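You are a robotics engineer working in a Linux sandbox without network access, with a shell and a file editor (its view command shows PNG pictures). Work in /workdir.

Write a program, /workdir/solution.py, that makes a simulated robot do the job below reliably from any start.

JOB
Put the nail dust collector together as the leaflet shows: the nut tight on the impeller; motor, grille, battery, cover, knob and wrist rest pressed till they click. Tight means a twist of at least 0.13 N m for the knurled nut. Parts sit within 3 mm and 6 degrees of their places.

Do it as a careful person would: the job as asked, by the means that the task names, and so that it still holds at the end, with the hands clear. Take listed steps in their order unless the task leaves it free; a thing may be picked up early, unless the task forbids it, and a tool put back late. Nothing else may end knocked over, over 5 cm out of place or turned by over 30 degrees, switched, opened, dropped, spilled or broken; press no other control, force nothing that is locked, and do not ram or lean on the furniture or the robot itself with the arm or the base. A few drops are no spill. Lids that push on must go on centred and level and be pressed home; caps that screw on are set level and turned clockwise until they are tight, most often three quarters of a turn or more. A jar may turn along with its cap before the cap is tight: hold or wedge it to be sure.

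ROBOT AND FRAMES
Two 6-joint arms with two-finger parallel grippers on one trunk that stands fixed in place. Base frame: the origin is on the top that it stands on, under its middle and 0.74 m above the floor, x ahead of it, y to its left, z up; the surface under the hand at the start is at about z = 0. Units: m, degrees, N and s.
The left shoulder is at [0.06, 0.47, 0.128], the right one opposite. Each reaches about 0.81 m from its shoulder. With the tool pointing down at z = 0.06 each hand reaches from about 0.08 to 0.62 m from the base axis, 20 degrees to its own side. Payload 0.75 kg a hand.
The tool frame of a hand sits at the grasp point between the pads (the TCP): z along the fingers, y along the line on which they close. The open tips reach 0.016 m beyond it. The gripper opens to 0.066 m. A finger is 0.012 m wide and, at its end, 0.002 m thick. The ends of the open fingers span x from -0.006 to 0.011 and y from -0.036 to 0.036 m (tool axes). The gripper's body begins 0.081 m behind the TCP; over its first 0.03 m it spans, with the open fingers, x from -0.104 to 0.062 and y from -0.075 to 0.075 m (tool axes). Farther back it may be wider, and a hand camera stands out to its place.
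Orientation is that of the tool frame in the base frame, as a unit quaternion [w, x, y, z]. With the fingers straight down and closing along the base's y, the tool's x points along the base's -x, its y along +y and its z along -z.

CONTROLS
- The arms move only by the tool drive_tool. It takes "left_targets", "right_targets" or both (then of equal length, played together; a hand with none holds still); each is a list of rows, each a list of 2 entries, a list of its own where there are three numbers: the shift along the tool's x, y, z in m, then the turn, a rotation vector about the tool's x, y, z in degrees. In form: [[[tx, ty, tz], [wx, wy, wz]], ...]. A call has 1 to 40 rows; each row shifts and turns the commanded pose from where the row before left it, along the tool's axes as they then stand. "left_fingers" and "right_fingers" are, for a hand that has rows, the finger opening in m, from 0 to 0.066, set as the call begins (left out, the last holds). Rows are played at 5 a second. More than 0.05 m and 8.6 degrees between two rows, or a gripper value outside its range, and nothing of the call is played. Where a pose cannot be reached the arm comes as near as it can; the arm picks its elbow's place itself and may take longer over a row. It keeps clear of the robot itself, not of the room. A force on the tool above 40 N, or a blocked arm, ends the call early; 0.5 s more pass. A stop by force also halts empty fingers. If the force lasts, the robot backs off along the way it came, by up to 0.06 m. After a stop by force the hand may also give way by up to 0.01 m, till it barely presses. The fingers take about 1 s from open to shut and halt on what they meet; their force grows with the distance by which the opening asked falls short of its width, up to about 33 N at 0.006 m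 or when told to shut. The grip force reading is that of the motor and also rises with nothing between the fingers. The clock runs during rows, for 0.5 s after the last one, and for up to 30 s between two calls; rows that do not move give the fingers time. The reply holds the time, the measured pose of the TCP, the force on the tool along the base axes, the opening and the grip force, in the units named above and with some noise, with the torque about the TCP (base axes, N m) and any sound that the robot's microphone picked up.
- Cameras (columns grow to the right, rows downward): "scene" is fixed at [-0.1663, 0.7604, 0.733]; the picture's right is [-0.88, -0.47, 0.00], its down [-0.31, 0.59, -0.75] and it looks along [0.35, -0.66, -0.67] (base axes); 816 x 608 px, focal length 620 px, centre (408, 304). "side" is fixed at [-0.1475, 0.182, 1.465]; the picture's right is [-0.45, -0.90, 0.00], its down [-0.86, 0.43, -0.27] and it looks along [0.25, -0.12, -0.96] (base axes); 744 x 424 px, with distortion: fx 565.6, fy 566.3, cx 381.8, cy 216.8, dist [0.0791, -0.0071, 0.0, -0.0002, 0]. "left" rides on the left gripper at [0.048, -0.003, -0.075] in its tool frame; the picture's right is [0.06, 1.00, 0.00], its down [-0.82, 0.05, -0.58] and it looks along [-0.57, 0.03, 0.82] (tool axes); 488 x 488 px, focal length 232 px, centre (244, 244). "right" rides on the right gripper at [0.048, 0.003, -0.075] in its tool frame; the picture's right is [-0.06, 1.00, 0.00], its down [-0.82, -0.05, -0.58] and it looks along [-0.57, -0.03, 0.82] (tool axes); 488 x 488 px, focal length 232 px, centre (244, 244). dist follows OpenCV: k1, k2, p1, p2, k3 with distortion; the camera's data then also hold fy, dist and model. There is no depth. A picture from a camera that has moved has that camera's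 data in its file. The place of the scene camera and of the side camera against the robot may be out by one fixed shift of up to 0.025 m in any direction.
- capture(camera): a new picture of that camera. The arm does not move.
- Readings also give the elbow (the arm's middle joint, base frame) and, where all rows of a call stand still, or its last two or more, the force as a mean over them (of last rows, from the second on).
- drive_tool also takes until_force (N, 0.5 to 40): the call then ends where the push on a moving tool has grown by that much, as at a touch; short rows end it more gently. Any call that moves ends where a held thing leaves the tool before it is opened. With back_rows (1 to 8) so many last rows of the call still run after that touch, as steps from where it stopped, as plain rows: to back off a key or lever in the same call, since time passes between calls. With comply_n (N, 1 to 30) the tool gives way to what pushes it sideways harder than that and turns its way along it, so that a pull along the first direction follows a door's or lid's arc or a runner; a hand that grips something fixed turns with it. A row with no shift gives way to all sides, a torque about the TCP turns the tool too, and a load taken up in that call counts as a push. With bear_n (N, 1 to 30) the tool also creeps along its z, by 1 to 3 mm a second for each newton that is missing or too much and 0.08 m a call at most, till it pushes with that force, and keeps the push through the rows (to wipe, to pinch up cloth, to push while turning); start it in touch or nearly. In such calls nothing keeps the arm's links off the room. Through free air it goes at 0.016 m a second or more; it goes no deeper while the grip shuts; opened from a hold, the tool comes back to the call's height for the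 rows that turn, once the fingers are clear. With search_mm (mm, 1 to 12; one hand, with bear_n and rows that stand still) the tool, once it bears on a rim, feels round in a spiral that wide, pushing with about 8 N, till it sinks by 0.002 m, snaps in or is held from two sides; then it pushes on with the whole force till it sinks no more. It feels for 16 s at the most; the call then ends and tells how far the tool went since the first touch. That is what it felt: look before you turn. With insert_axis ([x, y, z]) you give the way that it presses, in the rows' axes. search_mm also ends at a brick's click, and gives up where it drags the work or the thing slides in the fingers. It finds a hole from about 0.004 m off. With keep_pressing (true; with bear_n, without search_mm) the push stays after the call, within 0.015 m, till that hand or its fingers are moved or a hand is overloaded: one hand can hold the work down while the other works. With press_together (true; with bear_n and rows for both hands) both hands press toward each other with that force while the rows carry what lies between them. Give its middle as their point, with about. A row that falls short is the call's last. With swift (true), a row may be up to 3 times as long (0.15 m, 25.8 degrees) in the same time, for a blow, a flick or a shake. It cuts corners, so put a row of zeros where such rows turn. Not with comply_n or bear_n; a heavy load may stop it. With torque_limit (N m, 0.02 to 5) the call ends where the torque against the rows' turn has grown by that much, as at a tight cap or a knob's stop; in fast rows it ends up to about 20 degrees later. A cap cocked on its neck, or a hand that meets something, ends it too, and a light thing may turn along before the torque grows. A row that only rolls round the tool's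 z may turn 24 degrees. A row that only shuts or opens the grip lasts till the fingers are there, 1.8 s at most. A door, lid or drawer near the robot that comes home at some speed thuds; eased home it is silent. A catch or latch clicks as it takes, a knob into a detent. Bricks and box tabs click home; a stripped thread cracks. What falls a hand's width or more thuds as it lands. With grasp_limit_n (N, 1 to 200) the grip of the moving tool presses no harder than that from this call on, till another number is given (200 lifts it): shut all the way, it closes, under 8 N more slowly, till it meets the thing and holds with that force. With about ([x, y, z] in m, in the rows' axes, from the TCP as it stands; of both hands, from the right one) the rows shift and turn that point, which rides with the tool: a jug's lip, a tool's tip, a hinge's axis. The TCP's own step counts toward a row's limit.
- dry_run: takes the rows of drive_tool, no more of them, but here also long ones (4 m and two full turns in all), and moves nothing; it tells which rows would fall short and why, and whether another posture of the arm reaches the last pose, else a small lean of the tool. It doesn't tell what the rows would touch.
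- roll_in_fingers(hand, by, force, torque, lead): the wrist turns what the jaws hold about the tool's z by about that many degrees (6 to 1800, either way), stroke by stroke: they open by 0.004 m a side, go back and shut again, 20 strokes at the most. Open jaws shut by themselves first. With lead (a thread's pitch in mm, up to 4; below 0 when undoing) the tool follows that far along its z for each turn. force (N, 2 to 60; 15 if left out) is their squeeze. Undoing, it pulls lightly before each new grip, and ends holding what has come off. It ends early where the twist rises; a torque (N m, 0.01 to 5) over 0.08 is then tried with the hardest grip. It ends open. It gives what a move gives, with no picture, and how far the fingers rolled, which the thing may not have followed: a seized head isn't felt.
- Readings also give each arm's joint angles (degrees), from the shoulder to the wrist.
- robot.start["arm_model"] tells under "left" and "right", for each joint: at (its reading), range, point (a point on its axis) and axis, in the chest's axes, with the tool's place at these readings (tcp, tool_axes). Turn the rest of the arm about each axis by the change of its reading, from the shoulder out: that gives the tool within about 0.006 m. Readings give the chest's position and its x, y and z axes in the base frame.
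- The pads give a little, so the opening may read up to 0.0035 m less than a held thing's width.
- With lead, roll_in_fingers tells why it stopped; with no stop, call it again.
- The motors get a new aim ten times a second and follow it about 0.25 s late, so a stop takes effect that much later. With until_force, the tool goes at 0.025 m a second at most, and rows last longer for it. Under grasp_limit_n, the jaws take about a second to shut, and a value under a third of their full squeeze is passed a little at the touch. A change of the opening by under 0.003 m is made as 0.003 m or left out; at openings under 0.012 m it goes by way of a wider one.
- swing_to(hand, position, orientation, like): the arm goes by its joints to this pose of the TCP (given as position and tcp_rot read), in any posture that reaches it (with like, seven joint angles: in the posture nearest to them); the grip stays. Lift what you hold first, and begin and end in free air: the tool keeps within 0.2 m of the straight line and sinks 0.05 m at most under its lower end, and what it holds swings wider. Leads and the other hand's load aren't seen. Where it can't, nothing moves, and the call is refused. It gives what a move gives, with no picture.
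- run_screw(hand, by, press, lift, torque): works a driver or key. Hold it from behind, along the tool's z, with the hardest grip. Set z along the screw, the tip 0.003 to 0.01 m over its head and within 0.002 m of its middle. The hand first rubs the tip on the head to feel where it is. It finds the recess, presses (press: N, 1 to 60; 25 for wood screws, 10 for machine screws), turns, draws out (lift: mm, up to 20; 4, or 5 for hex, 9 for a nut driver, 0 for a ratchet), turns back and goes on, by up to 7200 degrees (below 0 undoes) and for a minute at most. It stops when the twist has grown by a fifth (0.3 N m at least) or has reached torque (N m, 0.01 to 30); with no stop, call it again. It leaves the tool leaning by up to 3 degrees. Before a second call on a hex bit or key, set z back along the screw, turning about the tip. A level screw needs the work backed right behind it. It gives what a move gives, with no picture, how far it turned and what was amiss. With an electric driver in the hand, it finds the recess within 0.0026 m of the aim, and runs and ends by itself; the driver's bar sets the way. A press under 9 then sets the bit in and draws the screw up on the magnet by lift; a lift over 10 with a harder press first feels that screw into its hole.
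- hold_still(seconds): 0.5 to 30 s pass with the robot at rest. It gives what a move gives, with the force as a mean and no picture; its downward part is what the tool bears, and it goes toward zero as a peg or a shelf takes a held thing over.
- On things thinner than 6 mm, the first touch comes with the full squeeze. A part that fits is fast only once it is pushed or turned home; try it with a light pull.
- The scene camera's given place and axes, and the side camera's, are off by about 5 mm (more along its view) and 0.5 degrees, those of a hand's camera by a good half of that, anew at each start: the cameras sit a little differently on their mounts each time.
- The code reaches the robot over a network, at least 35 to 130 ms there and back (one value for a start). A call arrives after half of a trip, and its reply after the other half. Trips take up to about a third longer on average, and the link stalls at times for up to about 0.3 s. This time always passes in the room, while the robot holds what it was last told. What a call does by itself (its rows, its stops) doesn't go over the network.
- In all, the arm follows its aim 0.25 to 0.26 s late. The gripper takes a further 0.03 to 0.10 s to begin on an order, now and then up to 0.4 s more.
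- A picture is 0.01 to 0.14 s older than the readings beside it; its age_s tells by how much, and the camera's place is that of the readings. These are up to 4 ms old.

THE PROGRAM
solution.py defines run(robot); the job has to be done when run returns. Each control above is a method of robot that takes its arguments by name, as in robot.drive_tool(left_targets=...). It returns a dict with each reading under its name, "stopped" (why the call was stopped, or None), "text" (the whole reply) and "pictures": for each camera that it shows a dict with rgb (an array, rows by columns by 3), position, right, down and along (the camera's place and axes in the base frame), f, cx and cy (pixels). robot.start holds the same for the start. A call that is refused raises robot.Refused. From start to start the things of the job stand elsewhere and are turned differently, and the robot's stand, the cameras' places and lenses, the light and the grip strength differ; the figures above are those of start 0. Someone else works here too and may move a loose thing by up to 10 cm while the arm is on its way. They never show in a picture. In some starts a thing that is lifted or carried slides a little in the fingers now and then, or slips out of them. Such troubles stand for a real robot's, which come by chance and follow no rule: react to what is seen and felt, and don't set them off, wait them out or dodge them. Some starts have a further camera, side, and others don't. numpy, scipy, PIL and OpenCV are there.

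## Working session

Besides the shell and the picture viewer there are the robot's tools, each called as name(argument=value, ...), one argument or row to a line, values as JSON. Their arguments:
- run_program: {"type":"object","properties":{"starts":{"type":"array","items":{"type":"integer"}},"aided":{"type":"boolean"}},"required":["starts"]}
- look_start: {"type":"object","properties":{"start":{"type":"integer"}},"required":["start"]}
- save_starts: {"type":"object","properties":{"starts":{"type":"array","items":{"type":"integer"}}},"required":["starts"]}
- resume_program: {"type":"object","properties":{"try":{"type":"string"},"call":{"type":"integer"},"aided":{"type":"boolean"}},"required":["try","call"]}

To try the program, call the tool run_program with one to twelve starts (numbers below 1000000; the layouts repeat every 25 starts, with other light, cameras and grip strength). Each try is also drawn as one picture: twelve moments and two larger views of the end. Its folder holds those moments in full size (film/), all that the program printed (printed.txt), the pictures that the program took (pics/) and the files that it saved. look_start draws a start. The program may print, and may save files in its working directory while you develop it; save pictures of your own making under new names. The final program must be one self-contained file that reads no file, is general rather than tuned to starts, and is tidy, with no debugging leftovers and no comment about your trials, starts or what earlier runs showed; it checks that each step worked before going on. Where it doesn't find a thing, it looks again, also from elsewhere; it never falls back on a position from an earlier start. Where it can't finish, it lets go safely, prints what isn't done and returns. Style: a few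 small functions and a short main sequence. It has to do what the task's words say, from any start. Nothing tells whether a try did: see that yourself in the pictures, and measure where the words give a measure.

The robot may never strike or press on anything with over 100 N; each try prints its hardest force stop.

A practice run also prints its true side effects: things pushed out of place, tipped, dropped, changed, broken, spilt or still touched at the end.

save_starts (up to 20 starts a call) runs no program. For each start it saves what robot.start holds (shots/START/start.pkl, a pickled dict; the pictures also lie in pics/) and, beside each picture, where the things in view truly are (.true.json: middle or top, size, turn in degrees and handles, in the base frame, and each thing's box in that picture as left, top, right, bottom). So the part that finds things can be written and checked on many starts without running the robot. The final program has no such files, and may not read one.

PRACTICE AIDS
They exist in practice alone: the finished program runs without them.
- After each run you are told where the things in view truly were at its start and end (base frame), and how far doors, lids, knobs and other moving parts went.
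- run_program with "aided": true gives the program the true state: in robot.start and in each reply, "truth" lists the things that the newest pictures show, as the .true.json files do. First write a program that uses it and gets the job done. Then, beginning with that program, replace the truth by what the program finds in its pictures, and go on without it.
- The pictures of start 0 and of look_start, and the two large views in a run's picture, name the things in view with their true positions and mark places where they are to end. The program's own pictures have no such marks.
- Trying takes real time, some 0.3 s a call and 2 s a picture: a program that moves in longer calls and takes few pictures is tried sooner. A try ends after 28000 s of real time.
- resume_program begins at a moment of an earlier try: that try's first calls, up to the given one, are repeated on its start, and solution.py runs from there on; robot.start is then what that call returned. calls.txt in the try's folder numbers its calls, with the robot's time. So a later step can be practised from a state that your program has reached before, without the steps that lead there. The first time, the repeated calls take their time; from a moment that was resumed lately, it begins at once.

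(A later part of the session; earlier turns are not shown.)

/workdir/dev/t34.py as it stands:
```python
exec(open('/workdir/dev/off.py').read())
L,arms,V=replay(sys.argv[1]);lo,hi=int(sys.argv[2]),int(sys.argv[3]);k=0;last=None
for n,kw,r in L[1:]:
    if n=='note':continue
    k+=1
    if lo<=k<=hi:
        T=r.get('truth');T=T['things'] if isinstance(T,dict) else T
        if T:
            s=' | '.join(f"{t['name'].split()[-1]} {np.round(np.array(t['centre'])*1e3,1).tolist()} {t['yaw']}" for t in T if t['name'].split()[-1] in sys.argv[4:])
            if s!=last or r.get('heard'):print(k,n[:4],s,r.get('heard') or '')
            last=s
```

run_program(
  starts=[1,2,3,4,5,6,7,8,9,10,11,12],
  aided=true,
)

```text
start 1: the simulator could not run this start; take another

start 2: the simulator could not run this start; take another

start 3: the program ran to its end; ended at 1185 s after 484 calls; force stops 1, the hardest at 44 N; side effects: none; picture: runs/021_start3/film.png
truly, at the start (base frame, m): fan impeller middle [0.334, 0.3, 0.006], turned -1.0 degrees; pleated filter middle [0.085, 0.206, 0.013], turned -88.0 degrees; fan motor middle [0.141, -0.112, 0.015], turned 22.0 degrees; knurled nut middle [0.464, 0.025, 0.005], turned 128.0 degrees; intake grille middle [0.337, 0.495, 0.009], turned 74.0 degrees; battery pack middle [0.085, -0.034, 0.021], turned -8.0 degrees; battery cover middle [0.317, -0.239, 0.008], turned -41.0 degrees; fan knob middle [0.101, -0.223, 0.008], turned 29.0 degrees; wrist rest middle [0.421, -0.107, 0.013], turned 167.0 degrees; dust collector housing middle [0.31, 0.1, 0.041], turned -90.0 degrees; dust collector leaflet middle [0.654, 0.056, 0.133], turned -93.0 degrees
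truly, at the end (base frame, m): fan impeller middle [0.289, 0.131, 0.03], turned -33.0 degrees; pleated filter middle [0.289, 0.131, 0.061], turned -90.0 degrees; fan motor middle [0.289, 0.131, 0.026], turned -1.0 degrees; knurled nut middle [0.289, 0.131, 0.041], turned 83.0 degrees; intake grille middle [0.289, 0.131, 0.072], turned 0.0 degrees; battery pack middle [0.307, 0.03, 0.061], turned -90.0 degrees; battery cover middle [0.308, 0.03, 0.078], turned -90.0 degrees; fan knob middle [0.241, 0.03, 0.078], turned 30.0 degrees; wrist rest middle [0.38, 0.101, 0.083], turned -90.0 degrees

motor r 8.5 via 239; 
motor l 5.2  294; tap [-1.  1.7 -5.3]; p 12 11; p 19 16; seen [-0.7 1.2 2.2] 2 0.74 snap; 
impeller l 0.1  359; tap [-0.6 0.7 -6.8]; seen [-0.3 0.1 -1.8] 1 0.74 ; 
nut l 5.1 via 434; 
nut l 2.2  466; tap [0.4 -0.4 -5.9]; w -119 0.12 pop; p 12 16; p 19 19; p 26 24; w -164 0.06 pop; p 12 10; p 19 18; p 26 24; realign; w -165 0.06 nap; w -165 0.09 nap; w -165 0.13 nap; w -165 0.09 nap; w -165 0.1 nap; w -165 0.14 nap; w -120 -0.06 nap; tighten [0.12 0.08 0.12 0.05 0.08 0.1 0.12 0.05 0.16 0.28] 0.1 22.3; seen [-0.4 -0.2 0.3] 0 0.6 popsnappopsnap; 
filter l 0.0  774; tap [-0.4 1.1 -5. ]; seen [0.2 0.8 0.2] 2 0.73 ; 
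grille l 0.0  845; tap [-0.8 0.5 -2.4]; p 12 12; p 19 20; p 26 24; seen [-0.4 0.5 1.7] 0 0.61 snap; 
battery r 5.5  909; tap [-0.2 -0.8 -2.2]; p 12 8; seen [-1.3 0.2 0.2] 2 0.96 snap; 
cover r 1.8  992; tap [-0.2 -0.6 -6.8]; p 12 14; p 19 22; seen [0.5 0. -0.7] 1 0.69 snap; 
knob r 0.4  1049; tap [-0. -0.3 -6. ]; p 12 12; p 19 18; seen [0. -0.1 0.8] 1 0.7 snap; 
rest r 5.1  1122; tap [-1.  1.3 -3.4]; p 12 11; p 19 19; seen [-1. -0.4 1. ] 1 0.85 snap; 
calls 484 cpu 232

start 4: the program ran to its end; ended at 1394 s after 561 calls; force stops 1, the hardest at 40 N; side effects: none; picture: runs/021_start4/film.png
truly, at the start (base frame, m): fan impeller middle [0.226, 0.255, 0.006], turned -94.0 degrees; pleated filter middle [-0.036, 0.271, 0.013], turned -37.0 degrees; fan motor middle [0.093, -0.333, 0.015], turned 89.0 degrees; knurled nut middle [0.082, -0.102, 0.005], turned 161.0 degrees; intake grille middle [0.256, 0.433, 0.009], turned 25.0 degrees; battery pack middle [0.006, -0.273, 0.021], turned -72.0 degrees; battery cover middle [0.187, -0.216, 0.008], turned 5.0 degrees; fan knob middle [-0.094, -0.042, 0.008], turned 54.0 degrees; wrist rest middle [0.375, -0.237, 0.013], turned -173.0 degrees; dust collector housing middle [0.16, 0.05, 0.041], turned -90.0 degrees; dust collector leaflet middle [0.496, 0.127, 0.133], turned -94.0 degrees
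truly, at the end (base frame, m): fan impeller middle [0.139, 0.08, 0.03], turned -111.0 degrees; pleated filter middle [0.14, 0.079, 0.061], turned -90.0 degrees; fan motor middle [0.139, 0.08, 0.026], turned 180.0 degrees; knurled nut middle [0.139, 0.08, 0.041], turned 135.0 degrees; intake grille middle [0.139, 0.08, 0.072], turned 0.0 degrees; battery pack middle [0.158, -0.021, 0.061], turned -90.0 degrees; battery cover middle [0.158, -0.021, 0.078], turned -90.0 degrees; fan knob middle [0.091, -0.022, 0.078], turned -52.0 degrees; wrist rest middle [0.231, 0.05, 0.083], turned -90.0 degrees; dust collector leaflet middle [0.496, 0.127, 0.133], turned -94.0 degrees

motor r 8.1 via 257; 
motor r 5.0  307; tap [0.  0.1 -2.8]; p 12 14; p 19 21; seen [0.8 -0.9 0.8] 0 0.66 snap; 
impeller l 0.1  404; tap [-0.2 0.9 -6.4]; seen [0.2 0.2 -1.6] 0 0.72 ; 
nut r 3.0  464; tap [-0.3 -0.3 -2.8]; w 119 0.11 pop; p 12 13; p 19 19; p 26 22; p 33 34; w 164 0.08 pop; p 12 11; p 19 18; w 164 0.09 pop; p 12 11; p 19 18; w 165 0.07 nap; w 164 0.13 pop; p 12 12; p 19 19; p 26 28; p 33 35; w 164 0.07 pop; p 12 11; p 19 19; p 26 27; w 164 0.07 pop; p 12 12; p 19 18; p 26 26; w 164 0.08 pop; p 12 9; p 19 20; w 67 -0.19 nap; realign; tighten [0.15 0.11 0.14 0.12 0.15 0.12 0.2 0.16 0.17 0.22 0.25] 0.08 22.7; seen [0.1 0.1 -1.2] 0 0.74 popsnappopsnappopsnappopsnappopsnappopsnap; 
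filter l 0.3  874; tap [-0.4 -0.4 -6.1]; seen [0.6 0.9 -0.2] 1 0.78 ; 
grille l 0.1  946; tap [-0.1 -1.5 -2.4]; p 12 12; p 19 21; p 26 27; p 33 33; p 12 4; p 19 10; p 26 20; p 33 29; poke [-1.6 5.3 8.2]; seen [-0.4 0.6 1.7] 0 0.61 snap; 
battery r 1.0  1085; tap [-1.1 -0.1 -6.2]; p 12 8; p 19 20; seen [-0.5 0.4 1.6] 2 0.9 snap; 
cover r 0.5  1173; tap [-1. -0.7 -6.8]; p 12 13; p 19 19; seen [-0.2 0.1 0.4] 2 0.68 snap; 
knob r 1.4  1248; tap [0.2 -0.5 -7. ]; p 12 14; p 19 20; seen [-0.2 -0.2 1.3] 1 0.74 snap; 
rest r 1.2  1314; tap [-1.2 2.9 -6.3]; p 12 14; p 19 23; seen [-0.8 0.1 -0.5] 0 0.82 snap; 
calls 561 cpu 217

start 5: the program ran to its end; ended at 344 s after 99 calls; force stops 0; side effects: none; picture: runs/021_start5/film.png
truly, at the start (base frame, m): fan impeller middle [0.368, 0.201, 0.006], turned 155.0 degrees; pleated filter middle [0.076, 0.159, 0.013], turned -49.0 degrees; fan motor middle [0.202, -0.275, 0.015], turned 168.0 degrees; knurled nut middle [0.408, -0.278, 0.005], turned -69.0 degrees; intake grille middle [0.286, 0.436, 0.009], turned 98.0 degrees; battery pack middle [0.485, 0.014, 0.021], turned -12.0 degrees; battery cover middle [0.353, -0.2, 0.008], turned 178.0 degrees; fan knob middle [0.492, -0.151, 0.008], turned 7.0 degrees; wrist rest middle [0.493, -0.275, 0.013], turned 108.0 degrees; dust collector housing middle [0.31, 0.0, 0.041], turned -90.0 degrees; dust collector leaflet middle [0.658, 0.057, 0.133], turned -89.0 degrees
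truly, at the end (base frame, m): fan impeller middle [0.368, 0.201, 0.006], turned 155.0 degrees; pleated filter middle [0.076, 0.159, 0.013], turned -49.0 degrees; fan motor middle [0.293, 0.038, 0.026], turned 89.0 degrees; knurled nut middle [0.408, -0.278, 0.005], turned -69.0 degrees; intake grille middle [0.286, 0.436, 0.009], turned 98.0 degrees; battery pack middle [0.485, 0.014, 0.021], turned -12.0 degrees; battery cover middle [0.353, -0.2, 0.008], turned 178.0 degrees; fan knob middle [0.492, -0.151, 0.008], turned 7.0 degrees; wrist rest middle [0.493, -0.275, 0.013], turned 108.0 degrees; dust collector housing middle [0.312, 0.008, 0.041], turned -90.0 degrees; dust collector leaflet middle [0.658, 0.057, 0.133], turned -89.0 degrees

motor r 8.4 via 248; 
motor r 4.9  284; tap [0.2 0.1 -3.1]; p 12 12; p 19 19; p 26 28; p 33 34; Not done: motor, impeller, nut, filter, grille, battery, cover, knob, rest (row 1 steps farther than a row can; nothing moved).

calls 97 cpu 190

start 6: the program did not end by itself; ended at 89 s after 40 calls; force stops 0; side effects: none; picture: runs/021_start6/film.png
truly, at the start (base frame, m): fan impeller middle [0.421, 0.205, 0.006], turned -107.0 degrees; pleated filter middle [0.191, 0.205, 0.013], turned -92.0 degrees; fan motor middle [0.153, -0.117, 0.015], turned -127.0 degrees; knurled nut middle [0.272, -0.385, 0.005], turned 41.0 degrees; intake grille middle [0.284, 0.394, 0.009], turned 85.0 degrees; battery pack middle [0.319, -0.205, 0.021], turned 65.0 degrees; battery cover middle [0.475, -0.049, 0.008], turned 105.0 degrees; fan knob middle [0.068, -0.218, 0.008], turned 142.0 degrees; wrist rest middle [0.443, -0.352, 0.013], turned -109.0 degrees; dust collector housing middle [0.31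, 0.0, 0.041], turned -90.0 degrees; dust collector leaflet middle [0.653, 0.043, 0.133], turned -93.0 degrees
truly, at the end (base frame, m): fan impeller middle [0.421, 0.205, 0.006], turned -107.0 degrees; pleated filter middle [0.191, 0.205, 0.013], turned -92.0 degrees; fan motor middle [0.153, -0.117, 0.015], turned -127.0 degrees; knurled nut middle [0.272, -0.385, 0.005], turned 41.0 degrees; intake grille middle [0.284, 0.394, 0.009], turned 85.0 degrees; battery pack middle [0.319, -0.205, 0.021], turned 65.0 degrees; battery cover middle [0.475, -0.049, 0.008], turned 105.0 degrees; fan knob middle [0.068, -0.218, 0.008], turned 142.0 degrees; wrist rest middle [0.443, -0.352, 0.013], turned -109.0 degrees; dust collector housing middle [0.31, 0.0, 0.041], turned -90.0 degrees; dust collector leaflet middle [0.653, 0.043, 0.133], turned -93.0 degrees

start 7: the program ran to its end; ended at 5185 s after 1387 calls; force stops 0; side effects: none; picture: runs/021_start7/film.png
truly, at the start (base frame, m): fan impeller middle [0.446, 0.09, 0.006], turned -85.0 degrees; pleated filter middle [0.14, 0.102, 0.013], turned 96.0 degrees; fan motor middle [0.467, -0.178, 0.015], turned -38.0 degrees; knurled nut middle [0.442, -0.439, 0.005], turned 48.0 degrees; intake grille middle [0.302, 0.328, 0.009], turned 73.0 degrees; battery pack middle [0.308, -0.515, 0.021], turned 174.0 degrees; battery cover middle [0.061, -0.258, 0.008], turned 87.0 degrees; fan knob middle [0.137, -0.324, 0.008], turned 179.0 degrees; wrist rest middle [0.31, -0.337, 0.013], turned 17.0 degrees; dust collector housing middle [0.31, -0.1, 0.041], turned -90.0 degrees; dust collector leaflet middle [0.627, -0.163, 0.133], turned -93.0 degrees
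truly, at the end (base frame, m): fan impeller middle [0.446, 0.09, 0.006], turned -85.0 degrees; pleated filter middle [0.14, 0.102, 0.013], turned 96.0 degrees; fan motor middle [0.437, -0.233, 0.012], turned 73.0 degrees; knurled nut middle [0.442, -0.439, 0.005], turned 48.0 degrees; intake grille middle [0.302, 0.328, 0.009], turned 73.0 degrees; battery pack middle [0.308, -0.515, 0.021], turned 174.0 degrees; battery cover middle [0.061, -0.258, 0.008], turned 87.0 degrees; fan knob middle [0.137, -0.324, 0.008], turned 179.0 degrees; wrist rest middle [0.31, -0.337, 0.013], turned 17.0 degrees; dust collector housing middle [0.31, -0.1, 0.041], turned -90.0 degrees

motor r 8.7 via 234; Trouble with the motor: it has been moved.
Trouble with the motor: it does not stay where it is seen.
Trouble with the motor: it does not stay where it is seen.
Trouble with the motor: it does not stay where it is seen.
Trouble with the motor: it does not stay where it is seen.
Trouble with the motor: it does not stay where it is seen.
Trouble with the motor: it does not stay where it is seen.
Trouble with the motor: it does not stay where it is seen.
Not done: motor, impeller, nut, filter, grille, battery, cover, knob, rest (all tries failed).

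calls 1387 cpu 2378

start 8: the program did not end by itself; ended at 86 s after 40 calls; force stops 0; side effects: none; picture: runs/021_start8/film.png
truly, at the start (base frame, m): fan impeller middle [0.402, 0.208, 0.006], turned -158.0 degrees; pleated filter middle [0.216, 0.31, 0.013], turned 16.0 degrees; fan motor middle [0.095, -0.093, 0.015], turned 6.0 degrees; knurled nut middle [0.026, -0.121, 0.005], turned 49.0 degrees; intake grille middle [0.427, 0.428, 0.009], turned 19.0 degrees; battery pack middle [0.244, -0.435, 0.021], turned 41.0 degrees; battery cover middle [0.298, -0.212, 0.008], turned -118.0 degrees; fan knob middle [0.159, -0.258, 0.008], turned -8.0 degrees; wrist rest middle [0.431, -0.117, 0.013], turned -102.0 degrees; dust collector housing middle [0.26, 0.0, 0.041], turned -90.0 degrees; dust collector leaflet middle [0.6, -0.012, 0.133], turned -88.0 degrees
truly, at the end (base frame, m): fan impeller middle [0.402, 0.208, 0.006], turned -158.0 degrees; pleated filter middle [0.216, 0.31, 0.013], turned 16.0 degrees; fan motor middle [0.095, -0.093, 0.015], turned 6.0 degrees; knurled nut middle [0.026, -0.121, 0.005], turned 49.0 degrees; intake grille middle [0.427, 0.428, 0.009], turned 19.0 degrees; battery pack middle [0.244, -0.435, 0.021], turned 41.0 degrees; battery cover middle [0.298, -0.212, 0.008], turned -118.0 degrees; fan knob middle [0.159, -0.258, 0.008], turned -8.0 degrees; wrist rest middle [0.431, -0.117, 0.013], turned -102.0 degrees; dust collector housing middle [0.26, 0.0, 0.041], turned -90.0 degrees; dust collector leaflet middle [0.6, -0.012, 0.133], turned -88.0 degrees

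start 9: the program ran to its end; ended at 2067 s after 557 calls; force stops 0; side effects: none; picture: runs/021_start9/film.png
truly, at the start (base frame, m): fan impeller middle [0.332, 0.257, 0.006], turned -119.0 degrees; pleated filter middle [0.11, 0.169, 0.013], turned -168.0 degrees; fan motor middle [0.474, -0.093, 0.015], turned -123.0 degrees; knurled nut middle [0.228, -0.159, 0.005], turned -44.0 degrees; intake grille middle [0.285, 0.5, 0.009], turned -148.0 degrees; battery pack middle [0.221, -0.329, 0.021], turned 48.0 degrees; battery cover middle [0.35, -0.172, 0.008], turned -107.0 degrees; fan knob middle [0.015, -0.139, 0.008], turned -116.0 degrees; wrist rest middle [0.391, -0.32, 0.013], turned -99.0 degrees; dust collector housing middle [0.31, 0.0, 0.041], turned -90.0 degrees; dust collector leaflet middle [0.645, 0.095, 0.133], turned -89.0 degrees
truly, at the end (base frame, m): fan impeller middle [0.332, 0.257, 0.006], turned -119.0 degrees; pleated filter middle [0.11, 0.169, 0.013], turned -168.0 degrees; fan motor middle [0.29, 0.03, 0.026], turned 91.0 degrees; knurled nut middle [0.228, -0.159, 0.005], turned -44.0 degrees; intake grille middle [0.285, 0.5, 0.009], turned -148.0 degrees; battery pack middle [0.221, -0.329, 0.021], turned 48.0 degrees; battery cover middle [0.35, -0.172, 0.008], turned -107.0 degrees; fan knob middle [0.015, -0.139, 0.008], turned -116.0 degrees; wrist rest middle [0.391, -0.32, 0.013], turned -99.0 degrees

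motor r 7.7 via 228; 
motor r 5.0  272; tap [0.3 0.3 -4.8]; p 12 12; p 19 21; Trouble with the motor: it is out of the right arm's reach.

motor l 4.5 via 520; Trouble with the motor: it has been moved.

motor l 4.6 via 557; Trouble with the motor: it has been moved.

motor l 4.6 via 606; Trouble with the motor: it has been moved.
Trouble with the motor: it does not stay where it is seen.

motor l 4.4 via 2019; Trouble with the motor: it has been moved.

motor l 4.5 via 2051; Trouble with the motor: it has been moved.
Not done: motor, impeller, nut, filter, grille, battery, cover, knob, rest (all tries failed).

calls 557 cpu 975

start 10: the simulator could not run this start; take another

start 11: the program ran to its end; ended at 586 s after 186 calls; force stops 0; side effects: none; picture: runs/021_start11/film.png
truly, at the start (base frame, m): fan impeller middle [0.337, 0.238, 0.006], turned 49.0 degrees; pleated filter middle [0.085, 0.253, 0.013], turned 135.0 degrees; fan motor middle [0.32, -0.366, 0.015], turned 26.0 degrees; knurled nut middle [0.147, -0.276, 0.005], turned 122.0 degrees; intake grille middle [0.322, 0.434, 0.009], turned -67.0 degrees; battery pack middle [0.076, -0.223, 0.021], turned 72.0 degrees; battery cover middle [0.168, -0.353, 0.008], turned -144.0 degrees; fan knob middle [0.403, -0.06, 0.008], turned -163.0 degrees; wrist rest middle [0.29, -0.226, 0.013], turned 102.0 degrees; dust collector housing middle [0.21, 0.0, 0.041], turned -90.0 degrees; dust collector leaflet middle [0.554, 0.028, 0.133], turned -90.0 degrees
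truly, at the end (base frame, m): fan impeller middle [0.19, 0.03, 0.03], turned -164.0 degrees; pleated filter middle [0.085, 0.253, 0.013], turned 135.0 degrees; fan motor middle [0.19, 0.03, 0.026], turned -90.0 degrees; knurled nut middle [0.211, 0.019, 0.035], turned -176.0 degrees; intake grille middle [0.322, 0.434, 0.009], turned -67.0 degrees; battery pack middle [0.076, -0.223, 0.021], turned 72.0 degrees; battery cover middle [0.168, -0.353, 0.008], turned -144.0 degrees; fan knob middle [0.403, -0.06, 0.008], turned -163.0 degrees; wrist rest middle [0.29, -0.226, 0.013], turned 102.0 degrees

motor r 4.5  293; tap [-0.5 1.3 -6.4]; p 12 13; p 19 20; seen [0.6 -0.9 0.6] 1 0.64 snap; 
impeller l 0.1  395; tap [-0.2 0.8 -6.3]; seen [-0.1 0.2 -1.8] 0 0.72 ; 
nut r 1.9  462; tap [-0.5 -0.7 -2.8]; w 119 0.05 ; realign; realign; Not done: nut, filter, grille, battery, cover, knob, rest (the fingers find no hold on it).

calls 186 cpu 185

start 12: the program did not end by itself; ended at 145 s after 46 calls; force stops 0; side effects: none; picture: runs/021_start12/film.png
truly, at the start (base frame, m): fan impeller middle [0.429, 0.233, 0.006], turned -92.0 degrees; pleated filter middle [0.265, 0.263, 0.013], turned 159.0 degrees; fan motor middle [0.495, -0.284, 0.015], turned 162.0 degrees; knurled nut middle [0.21, -0.311, 0.005], turned 161.0 degrees; intake grille middle [0.284, 0.447, 0.009], turned 18.0 degrees; battery pack middle [0.421, -0.212, 0.021], turned 122.0 degrees; battery cover middle [0.409, -0.312, 0.008], turned -147.0 degrees; fan knob middle [0.173, -0.367, 0.008], turned 62.0 degrees; wrist rest middle [0.123, -0.172, 0.013], turned -99.0 degrees; dust collector housing middle [0.31, 0.0, 0.041], turned -90.0 degrees; dust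 collector leaflet middle [0.62, 0.023, 0.133], turned -91.0 degrees
truly, at the end (base frame, m): fan impeller middle [0.429, 0.233, 0.006], turned -92.0 degrees; pleated filter middle [0.265, 0.263, 0.013], turned 159.0 degrees; fan motor middle [0.495, -0.284, 0.015], turned 162.0 degrees; knurled nut middle [0.21, -0.311, 0.005], turned 161.0 degrees; intake grille middle [0.284, 0.447, 0.009], turned 18.0 degrees; battery pack middle [0.421, -0.212, 0.021], turned 122.0 degrees; battery cover middle [0.409, -0.312, 0.008], turned -147.0 degrees; fan knob middle [0.173, -0.367, 0.008], turned 62.0 degrees; wrist rest middle [0.123, -0.172, 0.013], turned -99.0 degrees; dust collector housing middle [0.31, 0.0, 0.041], turned -90.0 degrees; dust collector leaflet middle [0.62, 0.023, 0.133], turned -91.0 degrees
```

```bash
cd /workdir; for r in runs/021*; do echo $r $(stat -c '%y' $r/solution.py | cut -c12-19) $(stat -c '%y' $r/printed.txt | cut -c12-19) $(ls $r/pics | grep -c png) $(tail -1 $r/calls.txt); done; cat runs/021_start6/printed.txt; ls runs/021_start6 runs/021_start1; free -m; nproc; dmesg 2>/dev/null | tail -5; cat /sys/fs/cgroup/memory.max /sys/fs/cgroup/memory.events 2>/dev/null
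```

```text
runs/021_start1 00:13:31 00:13:31 26
runs/021_start10 00:13:06 00:13:07 26
runs/021_start11 00:13:30 00:45:55 58 186 585.8 s drive_tool
runs/021_start12 00:13:07 00:13:07 25 46 144.9 s capture
runs/021_start2 00:13:29 00:13:29 26
runs/021_start3 00:14:03 01:01:36 129 484 1185.3 s drive_tool
runs/021_start4 00:13:30 01:05:13 123 561 1393.6 s drive_tool
runs/021_start5 00:14:04 00:42:29 41 97 344.2 s drive_tool
runs/021_start6 00:13:06 00:13:07 22 40 88.8 s capture
runs/021_start7 00:14:04 02:28:11 623 1387 5184.8 s drive_tool
runs/021_start8 00:13:06 00:13:07 22 40 85.6 s capture
runs/021_start9 00:14:04 01:19:16 239 557 2067.2 s drive_tool
runs/021_start1:
pics
printed.txt
solution.py

runs/021_start6:
calls.txt
film
film.png
pics
printed.txt
solution.py
               total        used        free      shared  buff/cache   available
Mem:            3984         350        3297          13         565        3634
Swap:              0           0           0
2tail: cannot open 'runs/021_start1/calls.txt' for reading: No such file or directory
tail: cannot open 'runs/021_start10/calls.txt' for reading: No such file or directory
tail: cannot open 'runs/021_start2/calls.txt' for reading: No such file or directory
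```

```bash
cd /workdir; cat runs/021_start11/marks.txt | tr '\n' ';'; python dev/calls.py 021_start11 128 165 | cut -c1-200 ; python dev/t34.py 021_start11 128 165 nut motor | cut -c1-150
```

```text
48 motor;65 over motor;93 impeller;111 over impeller;125 nut;138 over nut;    measure nut m0.75 [ 137.1 -275.8    1. ] [ 1.  -0.6  0.3] [ 0.  0. -0.] 
129 r 12 4.3s tips [ 137.6 -275.8   17.6] z [-0.2 -0.5] q5 -4 F [-0.9, -0.1, 1.3] T -0.04 o 33.6 0.0 right_fingers=0.034  
    measure nut m0.68 [ 138.2 -275.7    0.3] [ 1.   0.1 -0.7] [-0.  0. -0.] 
131 r 7 2.8s tips [ 139.1 -273.5    3.6] z [0.1 0.1] q5 -4 F [0.2, 1.8, 2.9] T -0.07 o 33.6 0.1  
132 r 3 1.4s tips [ 139.  -274.3    2.3] z [ 0.  -0.1] q5 -5 F [0.6, 1.1, 1.8] T 0.01 o 33.6 0.1  
    measure nut m0.60 [ 138.2 -276.2   -0.4] [-0.  -0.5 -0.7] [-0. -0.  0.] 
    pick {'name': 'nut', 'err': array([-0.6 , -0.39,  0.  ,  0.  ,  0.  ,  0.01])}
134 r 6 2.7s tips [ 138.3 -274.7    1.5] z [-0.1 -0.3] q5 -4 F [-1.0, 0.4, 2.9] T -0.03 o 22.3 33.4 right_fingers=0.0  
    load nut m0.76 [-0.7 -0.  -0.4] [ 0.   0.5 -0. ]
136 r 13 3.9s tips [ 135.8 -277.5  103.8] z [-0.4 -0.5] q5 -5 F [0.3, -1.0, -4.0] T -0.01 o 22.3 32.9  
    load nut m0.74 [-0.2 -0.1  0.4] [ 0.1 -0.2  0. ]
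138 r 17 4.9s tips [179.7  30.5 106.8] z [-0.3 -0.8] q5 4 F [-1.5, -11.0, -2.5] T 0.08 o 22.3 33.3  
    load nut m0.68 [ 0.1  0.  -0.1] [ 0.  -0.4 -0. ]
    housing  m0.86 [201.3   0.5   0. ] [ 0.2  0.2 -0.5] [-0.  -0.2 -0. ] 116
140 r 9 3.5s tips [182.5  34.2  58.8] z [0.1 0.3] q5 4 F [0.4, 0.2, 1.7] T 0.03 o 22.3 33.1  
    load nut m0.75 [-0.3  0.   0.6] [-0. -0. -0.]
    housing  m0.76 [201.4  -0.1   1.1] [ 0.1 -0.6  1.1] [-0.3  0.  -0.2] 78
142 r 8 3.1s tips [182.5  31.4  54.8] z [ 0. -0.] q5 5 F [-1.4, -2.7, 0.7] T -0.08 o 22.3 33.4  
143 r 8 2.8s tips [182.   31.7  54.4] z [-0.2 -0.1] q5 5 F [-0.5, -0.6, 0.6] T -0.07 o 22.3 33.0  
144 r 8 2.4s tips [181.8  32.1  55. ] z [-0.1 -0. ] q5 5 F [-0.1, -0.7, 0.6] T 0.01 o 22.3 32.4  
    load nut m0.68 [-0.   0.   0.1] [-0.   0.2 -0. ]
    housing  m0.76 [201.4  -0.1   1.1] [ 0.  -0.1 -0. ] [-0.1 -0.  -0. ] 75
146 r 5 2.7s tips [181.2  30.6  46.9] z [-0.5 -1.1] q5 4 F [-1.2, -8.2, 5.4] T -0.01 o 22.3 33.1  
    load nut m0.73 [-0.1  0.  -0. ] [-0.  -0.4 -0. ]
    housing  m0.77 [201.1  -0.2   0.8] [-0.3 -0.  -0.3] [-0.   0.1  0. ] 67
    tap {'name': 'nut', 'way': array([-0.53, -0.7 ,  7.2 , -0.  ,  0.01,  0.  ]), 'spot': array([-0.15, -0.02])}
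148 r 5 2.8s tips [181.2  30.8  46.8] z [-0.5 -1.3] q5 4 F [-1.9, -7.2, 5.0] T 0.0 o 22.3 33.0  
149 r 5 1.9s tips [181.2  30.9  46.8] z [-0.5 -1.3] q5 4 F [-1.5, -3.1, 5.4] T 0.02 o 22.3 32.9  
150 r 13 4.2s tips [181.2  32.4  46.9] z [-0.6 -1. ] q5 119 F [0.7, 2.7, 6.4] T 0.05 o 22.3 32.8 torque_limit=0.1  
151 r 5 1.9s tips [181.3  32.9  47. ] z [-0.6 -0.9] q5 119 F [0.3, -0.7, 1.1] T 0.02 o 22.3 32.8  
152 r 6 2.2s tips [180.5  32.7  47.1] z [-0.9 -1.1] q5 119 F [-1.5, -5.4, -1.0] T 0.01 o 38.2 0.0 right_fingers=0.038  
153 r 3 1.4s tips [181.   33.9  46.7] z [-0.7 -0.6] q5 119 F [0.5, 1.7, 2.6] T 0.0 o 38.2 0.1  
154 r 3 1.4s tips [180.4  30.9  37.8] z [-1.1 -2.1] q5 119 F [-2.0, -8.4, -0.3] T -0.05 o 38.2 0.2  
155 r 3 1.4s tips [180.5  30.4  38.6] z [-1.1 -2.2] q5 119 F [-2.5, -9.8, -1.2] T -0.01 o 38.2 0.0  
156 r 3 1.5s tips [180.6  31.3  38.6] z [-1. -2.] q5 119 F [-0.8, -5.4, -0.8] T -0.03 o 38.2 0.0  
157 r 11 3.3s tips [180.8  31.6  38.7] z [-1.1 -2. ] q5 -104 F [-1.2, -6.5, -0.5] T -0.04 o 38.2 0.0  
    stroke {'name': 'nut', 'way': array([-0.61,  1.11, -1.45,  3.11,  0.04, -0.03])}
158 r 3 1.4s tips [181.2  32.   38.8] z [-0.9 -1.8] q5 -105 F [0.7, 0.9, 0.4] T -0.02 o 38.2 0.1  
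159 r 3 1.4s tips [181.   31.9  38.8] z [-1.1 -1.8] q5 -105 F [0.4, -0.2, -0.9] T 0.03 o 38.2 0.0  
160 r 3 1.5s tips [180.9  31.4  39. ] z [-1.1 -2.1] q5 -105 F [1.0, 0.6, -0.5] T -0.01 o 38.2 0.2  
161 r 6 2.2s tips [180.9  31.4  39.3] z [-1.1 -2.1] q5 -105 F [-0.9, -2.7, -1.4] T -0.01 o 19.3 0.0 right_fingers=0.02  
    stroke {'name': 'nut', 'way': array([-0.53,  0.98, -0.83,  3.11,  0.06, -0.03])}
162 r 6 2.2s tips [181.7  32.7  39.1] z [-0.7 -1.6] q5 -105 F [0.7, 5.1, -0.1] T 0.01 o 38.2 0.1 right_fingers=0.038  
163 r 8 2.4s tips [181.6  31.4  57.6] z [-0.9 -2.5] q5 -105 F [1.0, -0.6, -4.3] T 0.0 o 38.2 0.1  
    housing  m0.73 [201.    0.    0.2] [-0.1  0.2 -0.6] [0.4 0.3 0.1] 91
165 r 6 2.6s tips [182.4  33.2  62.5] z [0.1 0.4] q5 -105 F [3.3, 12.0, -0.3] T 0.06 o 38.2 0.1  
128 capt motor [190.0, 30.0, 26.0] -90.0 | nut [147.0, -276.0, 5.0] 122.0 
136 driv motor [190.0, 30.0, 26.0] -90.0 | nut [145.0, -280.0, 107.0] 123.0 
138 driv motor [190.0, 30.0, 26.0] -90.0 | nut [188.0, 28.0, 111.0] 121.0 
140 driv motor [190.0, 30.0, 26.0] -90.0 | nut [190.0, 32.0, 62.0] 121.0 
142 driv motor [190.0, 30.0, 26.0] -90.0 | nut [190.0, 29.0, 58.0] 120.0 
143 driv motor [190.0, 30.0, 26.0] -90.0 | nut [189.0, 29.0, 58.0] 120.0 
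144 driv motor [190.0, 30.0, 26.0] -90.0 | nut [190.0, 30.0, 58.0] 121.0 
146 driv motor [190.0, 30.0, 26.0] -90.0 | nut [189.0, 28.0, 51.0] 121.0 
150 driv motor [190.0, 30.0, 26.0] -90.0 | nut [188.0, 33.0, 51.0] 6.0 
151 driv motor [190.0, 30.0, 26.0] -90.0 | nut [188.0, 34.0, 51.0] 6.0 
152 driv motor [190.0, 30.0, 26.0] -90.0 | nut [178.0, 40.0, 38.0] 7.0 
157 driv motor [190.0, 30.0, 26.0] -90.0 | nut [210.0, 16.0, 35.0] 177.0 
158 driv motor [190.0, 30.0, 26.0] -90.0 | nut [210.0, 17.0, 35.0] 178.0 
161 driv motor [190.0, 30.0, 26.0] -90.0 | nut [210.0, 18.0, 35.0] -180.0 
162 driv motor [190.0, 30.0, 26.0] -90.0 | nut [211.0, 18.0, 35.0] -178.0 
```

```bash
cd /workdir; python dev/calls.py 021_start5 84 99 | cut -c1-200 ; python dev/t34.py 021_start5 84 99 motor housing| cut -c1-150;  python dev/calls.py 021_start9 88 106 | cut -c1-200
```

```text
    load motor m0.47 [-0.1 -0.1  0.1] [ 0.   0.5 -0.2]
    housing  m0.63 [305.8   0.3   1. ] [ 0.1 -0.2  0.4] [-0.2 -0.2 -0.3] 73
85 r 8 3.0s tips [286.8  34.5  27.4] z [3.2 7.2] q5 -13 F [0.8, 1.9, 0.6] T 0.01 o 28.4 33.4  
86 r 8 2.4s tips [285.9  33.9  27.1] z [3.  7.3] q5 -13 F [-2.6, -4.2, 0.2] T 0.02 o 28.4 32.9  
87 r 5 1.7s tips [286.2  33.8  20.3] z [2.9 6.9] q5 -14 F [1.9, 2.8, 5.9] T -0.05 o 28.4 33.0  
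    load motor m0.52 [ 0.2 -0.  -0.2] [ 0.2  0.4 -0. ]
    housing  m0.62 [305.2   0.    0.9] [-0.6 -0.3 -0.1] [ 0.2 -0.2 -1. ] 68
    tap {'name': 'motor', 'way': array([ 0.19,  0.09,  1.92, -0.02,  0.01,  0.02]), 'spot': array([-0.15, -0.02])}
89 r 6 2.7s tips [286.8  34.6  19.7] z [3.  7.1] q5 -14 F [0.6, 3.0, 5.7] T -0.06 o 28.4 33.0  
90 r 5 2.1s tips [286.7  35.3  18.5] z [3.2 7.1] q5 -14 F [1.9, 5.3, 12.0] T -0.02 o 28.4 33.3  
91 r 5 1.8s tips [286.4  35.9  17.2] z [3.2 7.3] q5 -14 F [1.4, 1.3, 19.3] T 0.01 o 28.4 33.1  
92 r 5 1.8s tips [286.2  35.9  16.9] z [3.1 7.2] q5 -14 F [2.0, 4.2, 28.2] T 0.08 o 28.4 32.9  
93 r 5 1.7s tips [286.   35.9  15.4] z [3.  7.2] q5 -14 F [2.8, 3.3, 33.5] T 0.12 o 28.4 33.3  
94 r 5 2.3s tips [289.6  40.1  19.6] z [3.6 8.5] q5 -14 F [6.5, 14.9, -16.8] T 0.04 o 28.7 33.2 snap 
95 r 6 2.1s tips [294.7  51.5  66.5] z [ 5.9 13.6] q5 -14 F [1.6, 3.2, -1.2] T -0.06 o 40.6 0.0 right_fingers=0.041  
96 l 6 2.2s tips [315.6 464.7 278.5] z [-9.1 -1.6] q5 -4 F [1.1, 0.3, 0.2] T 0.0 o 66.1 0.0 left_fingers=0.066  
97 r 6 2.2s tips [294.6  51.9  68.5] z [ 5.9 13.6] q5 -14 F [-1.3, -2.2, -3.3] T -0.05 o 50.5 0.1 right_fingers=0.051  
84 capt motor [289.0, 31.0, 38.0] 90.0 | housing [310.0, 0.0, 41.0] -90.0 
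85 driv motor [290.0, 31.0, 38.0] 89.0 | housing [310.0, 0.0, 41.0] -90.0 
86 driv motor [289.0, 31.0, 38.0] 89.0 | housing [310.0, 0.0, 41.0] -90.0 
87 driv motor [290.0, 30.0, 31.0] 89.0 | housing [310.0, 0.0, 41.0] -90.0 
89 driv motor [290.0, 31.0, 30.0] 89.0 | housing [310.0, 0.0, 41.0] -90.0 
90 driv motor [290.0, 32.0, 29.0] 89.0 | housing [310.0, 0.0, 41.0] -90.0 
91 driv motor [290.0, 33.0, 28.0] 88.0 | housing [310.0, 0.0, 41.0] -90.0 
92 driv motor [290.0, 33.0, 28.0] 89.0 | housing [310.0, 0.0, 41.0] -90.0 
94 driv motor [292.0, 36.0, 32.0] 89.0 | housing [312.0, 5.0, 45.0] -90.0 snap
95 driv motor [293.0, 38.0, 26.0] 89.0 | housing [312.0, 8.0, 41.0] -90.0 
88 r 8 2.3s tips [289.2  32.9  28.8] z [-1.1 -2.5] q5 -24 F [0.3, 1.7, 0.9] T -0.05 o 28.7 29.3  
    load motor m0.62 [ 0.  -0.   0.3] [0.1 0.4 0.2]
    housing  m0.66 [309.1   0.3   1.2] [ 0.  -0.1 -0. ] [ 0.1 -0.   0.1] 67
90 r 8 3.0s tips [289.1  32.6  29.2] z [-1.2 -2.6] q5 -25 F [-1.9, -4.7, -0.4] T -0.03 o 28.7 29.4  
91 r 8 2.4s tips [288.7  32.1  29.3] z [-1.2 -2.8] q5 -24 F [1.2, 0.8, -0.1] T 0.01 o 28.7 28.7  
92 r 8 2.4s tips [288.8  32.2  30.4] z [-1.3 -2.8] q5 -24 F [-1.2, -4.1, -0.4] T 0.0 o 28.7 28.8  
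93 r 8 2.3s tips [290.   35.1  32.9] z [-1.  -2.1] q5 -24 F [-0.6, 0.1, -0.5] T 0.0 o 28.7 28.9  
94 r 8 2.4s tips [289.   32.6  29.9] z [-1.1 -2.4] q5 -24 F [-1.9, -2.8, 0.4] T -0.09 o 28.7 29.2  
95 r 8 2.7s tips [289.   32.   29.9] z [-1.1 -2.5] q5 -25 F [-3.6, -6.4, -1.3] T 0.0 o 28.7 29.2  
96 r 8 2.3s tips [289.7  33.3  31.7] z [-1.  -2.3] q5 -25 F [-1.4, -2.8, -0.1] T -0.03 o 28.7 29.4  
97 r 5 1.8s tips [289.1  32.6  19.9] z [-1.5 -3.2] q5 -25 F [-3.5, -7.3, 0.4] T -0.09 o 28.7 29.1  
    load motor m0.60 [ 0.3 -0.4 -0.4] [ 0.6  0.1 -0.1]
    housing  m0.67 [309.2   0.4   1.4] [0.  0.1 0.1] [0.  0.1 0. ] 68
    tap {'name': 'motor', 'way': array([ 0.33,  0.35,  0.19, -0.01, -0.01,  0.  ]), 'spot': array([-0.15, -0.02])}
99 r 6 2.5s tips [289.1  32.5  19. ] z [-1.6 -3.3] q5 -25 F [-3.7, -8.6, 2.4] T -0.02 o 28.7 29.0  
100 r 5 1.8s tips [289.2  32.5  17.7] z [-1.5 -3.6] q5 -25 F [-5.4, -8.3, 12.5] T -0.05 o 28.7 29.5  
101 r 5 1.7s tips [288.8  32.2  16.2] z [-1.7 -3.7] q5 -25 F [-0.3, -3.1, 20.9] T -0.02 o 28.7 28.7 snap 
102 r 5 1.8s tips [288.8  32.3  16.2] z [-1.7 -3.8] q5 -25 F [-2.1, -4.0, -2.9] T 0.01 o 28.7 28.5  
103 r 6 2.6s tips [288.8  32.5  15.2] z [-1.7 -3.7] q5 -25 F [2.0, 6.7, 1.2] T -0.02 o 40.9 0.0 right_fingers=0.041  
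104 r 28 10.5s tips [ 294.3 -246.9  101.2] z [0.5 0.5] q5 29 F [-0.3, -0.9, 3.1] T 0.03 o 65.8 0.1 right_fingers=0.066  
    measure motor m0.00 [ 291.4 -247.     1. ] [0. 0. 0.] [0.1 0.1 0. ] 
106 r 15 5.5s tips [ 317.9 -469.5  271.9] z [-10.3   1.2] q5 0 F [0.6, 1.1, -3.2] T -0.06 o 65.8 0.1  
```

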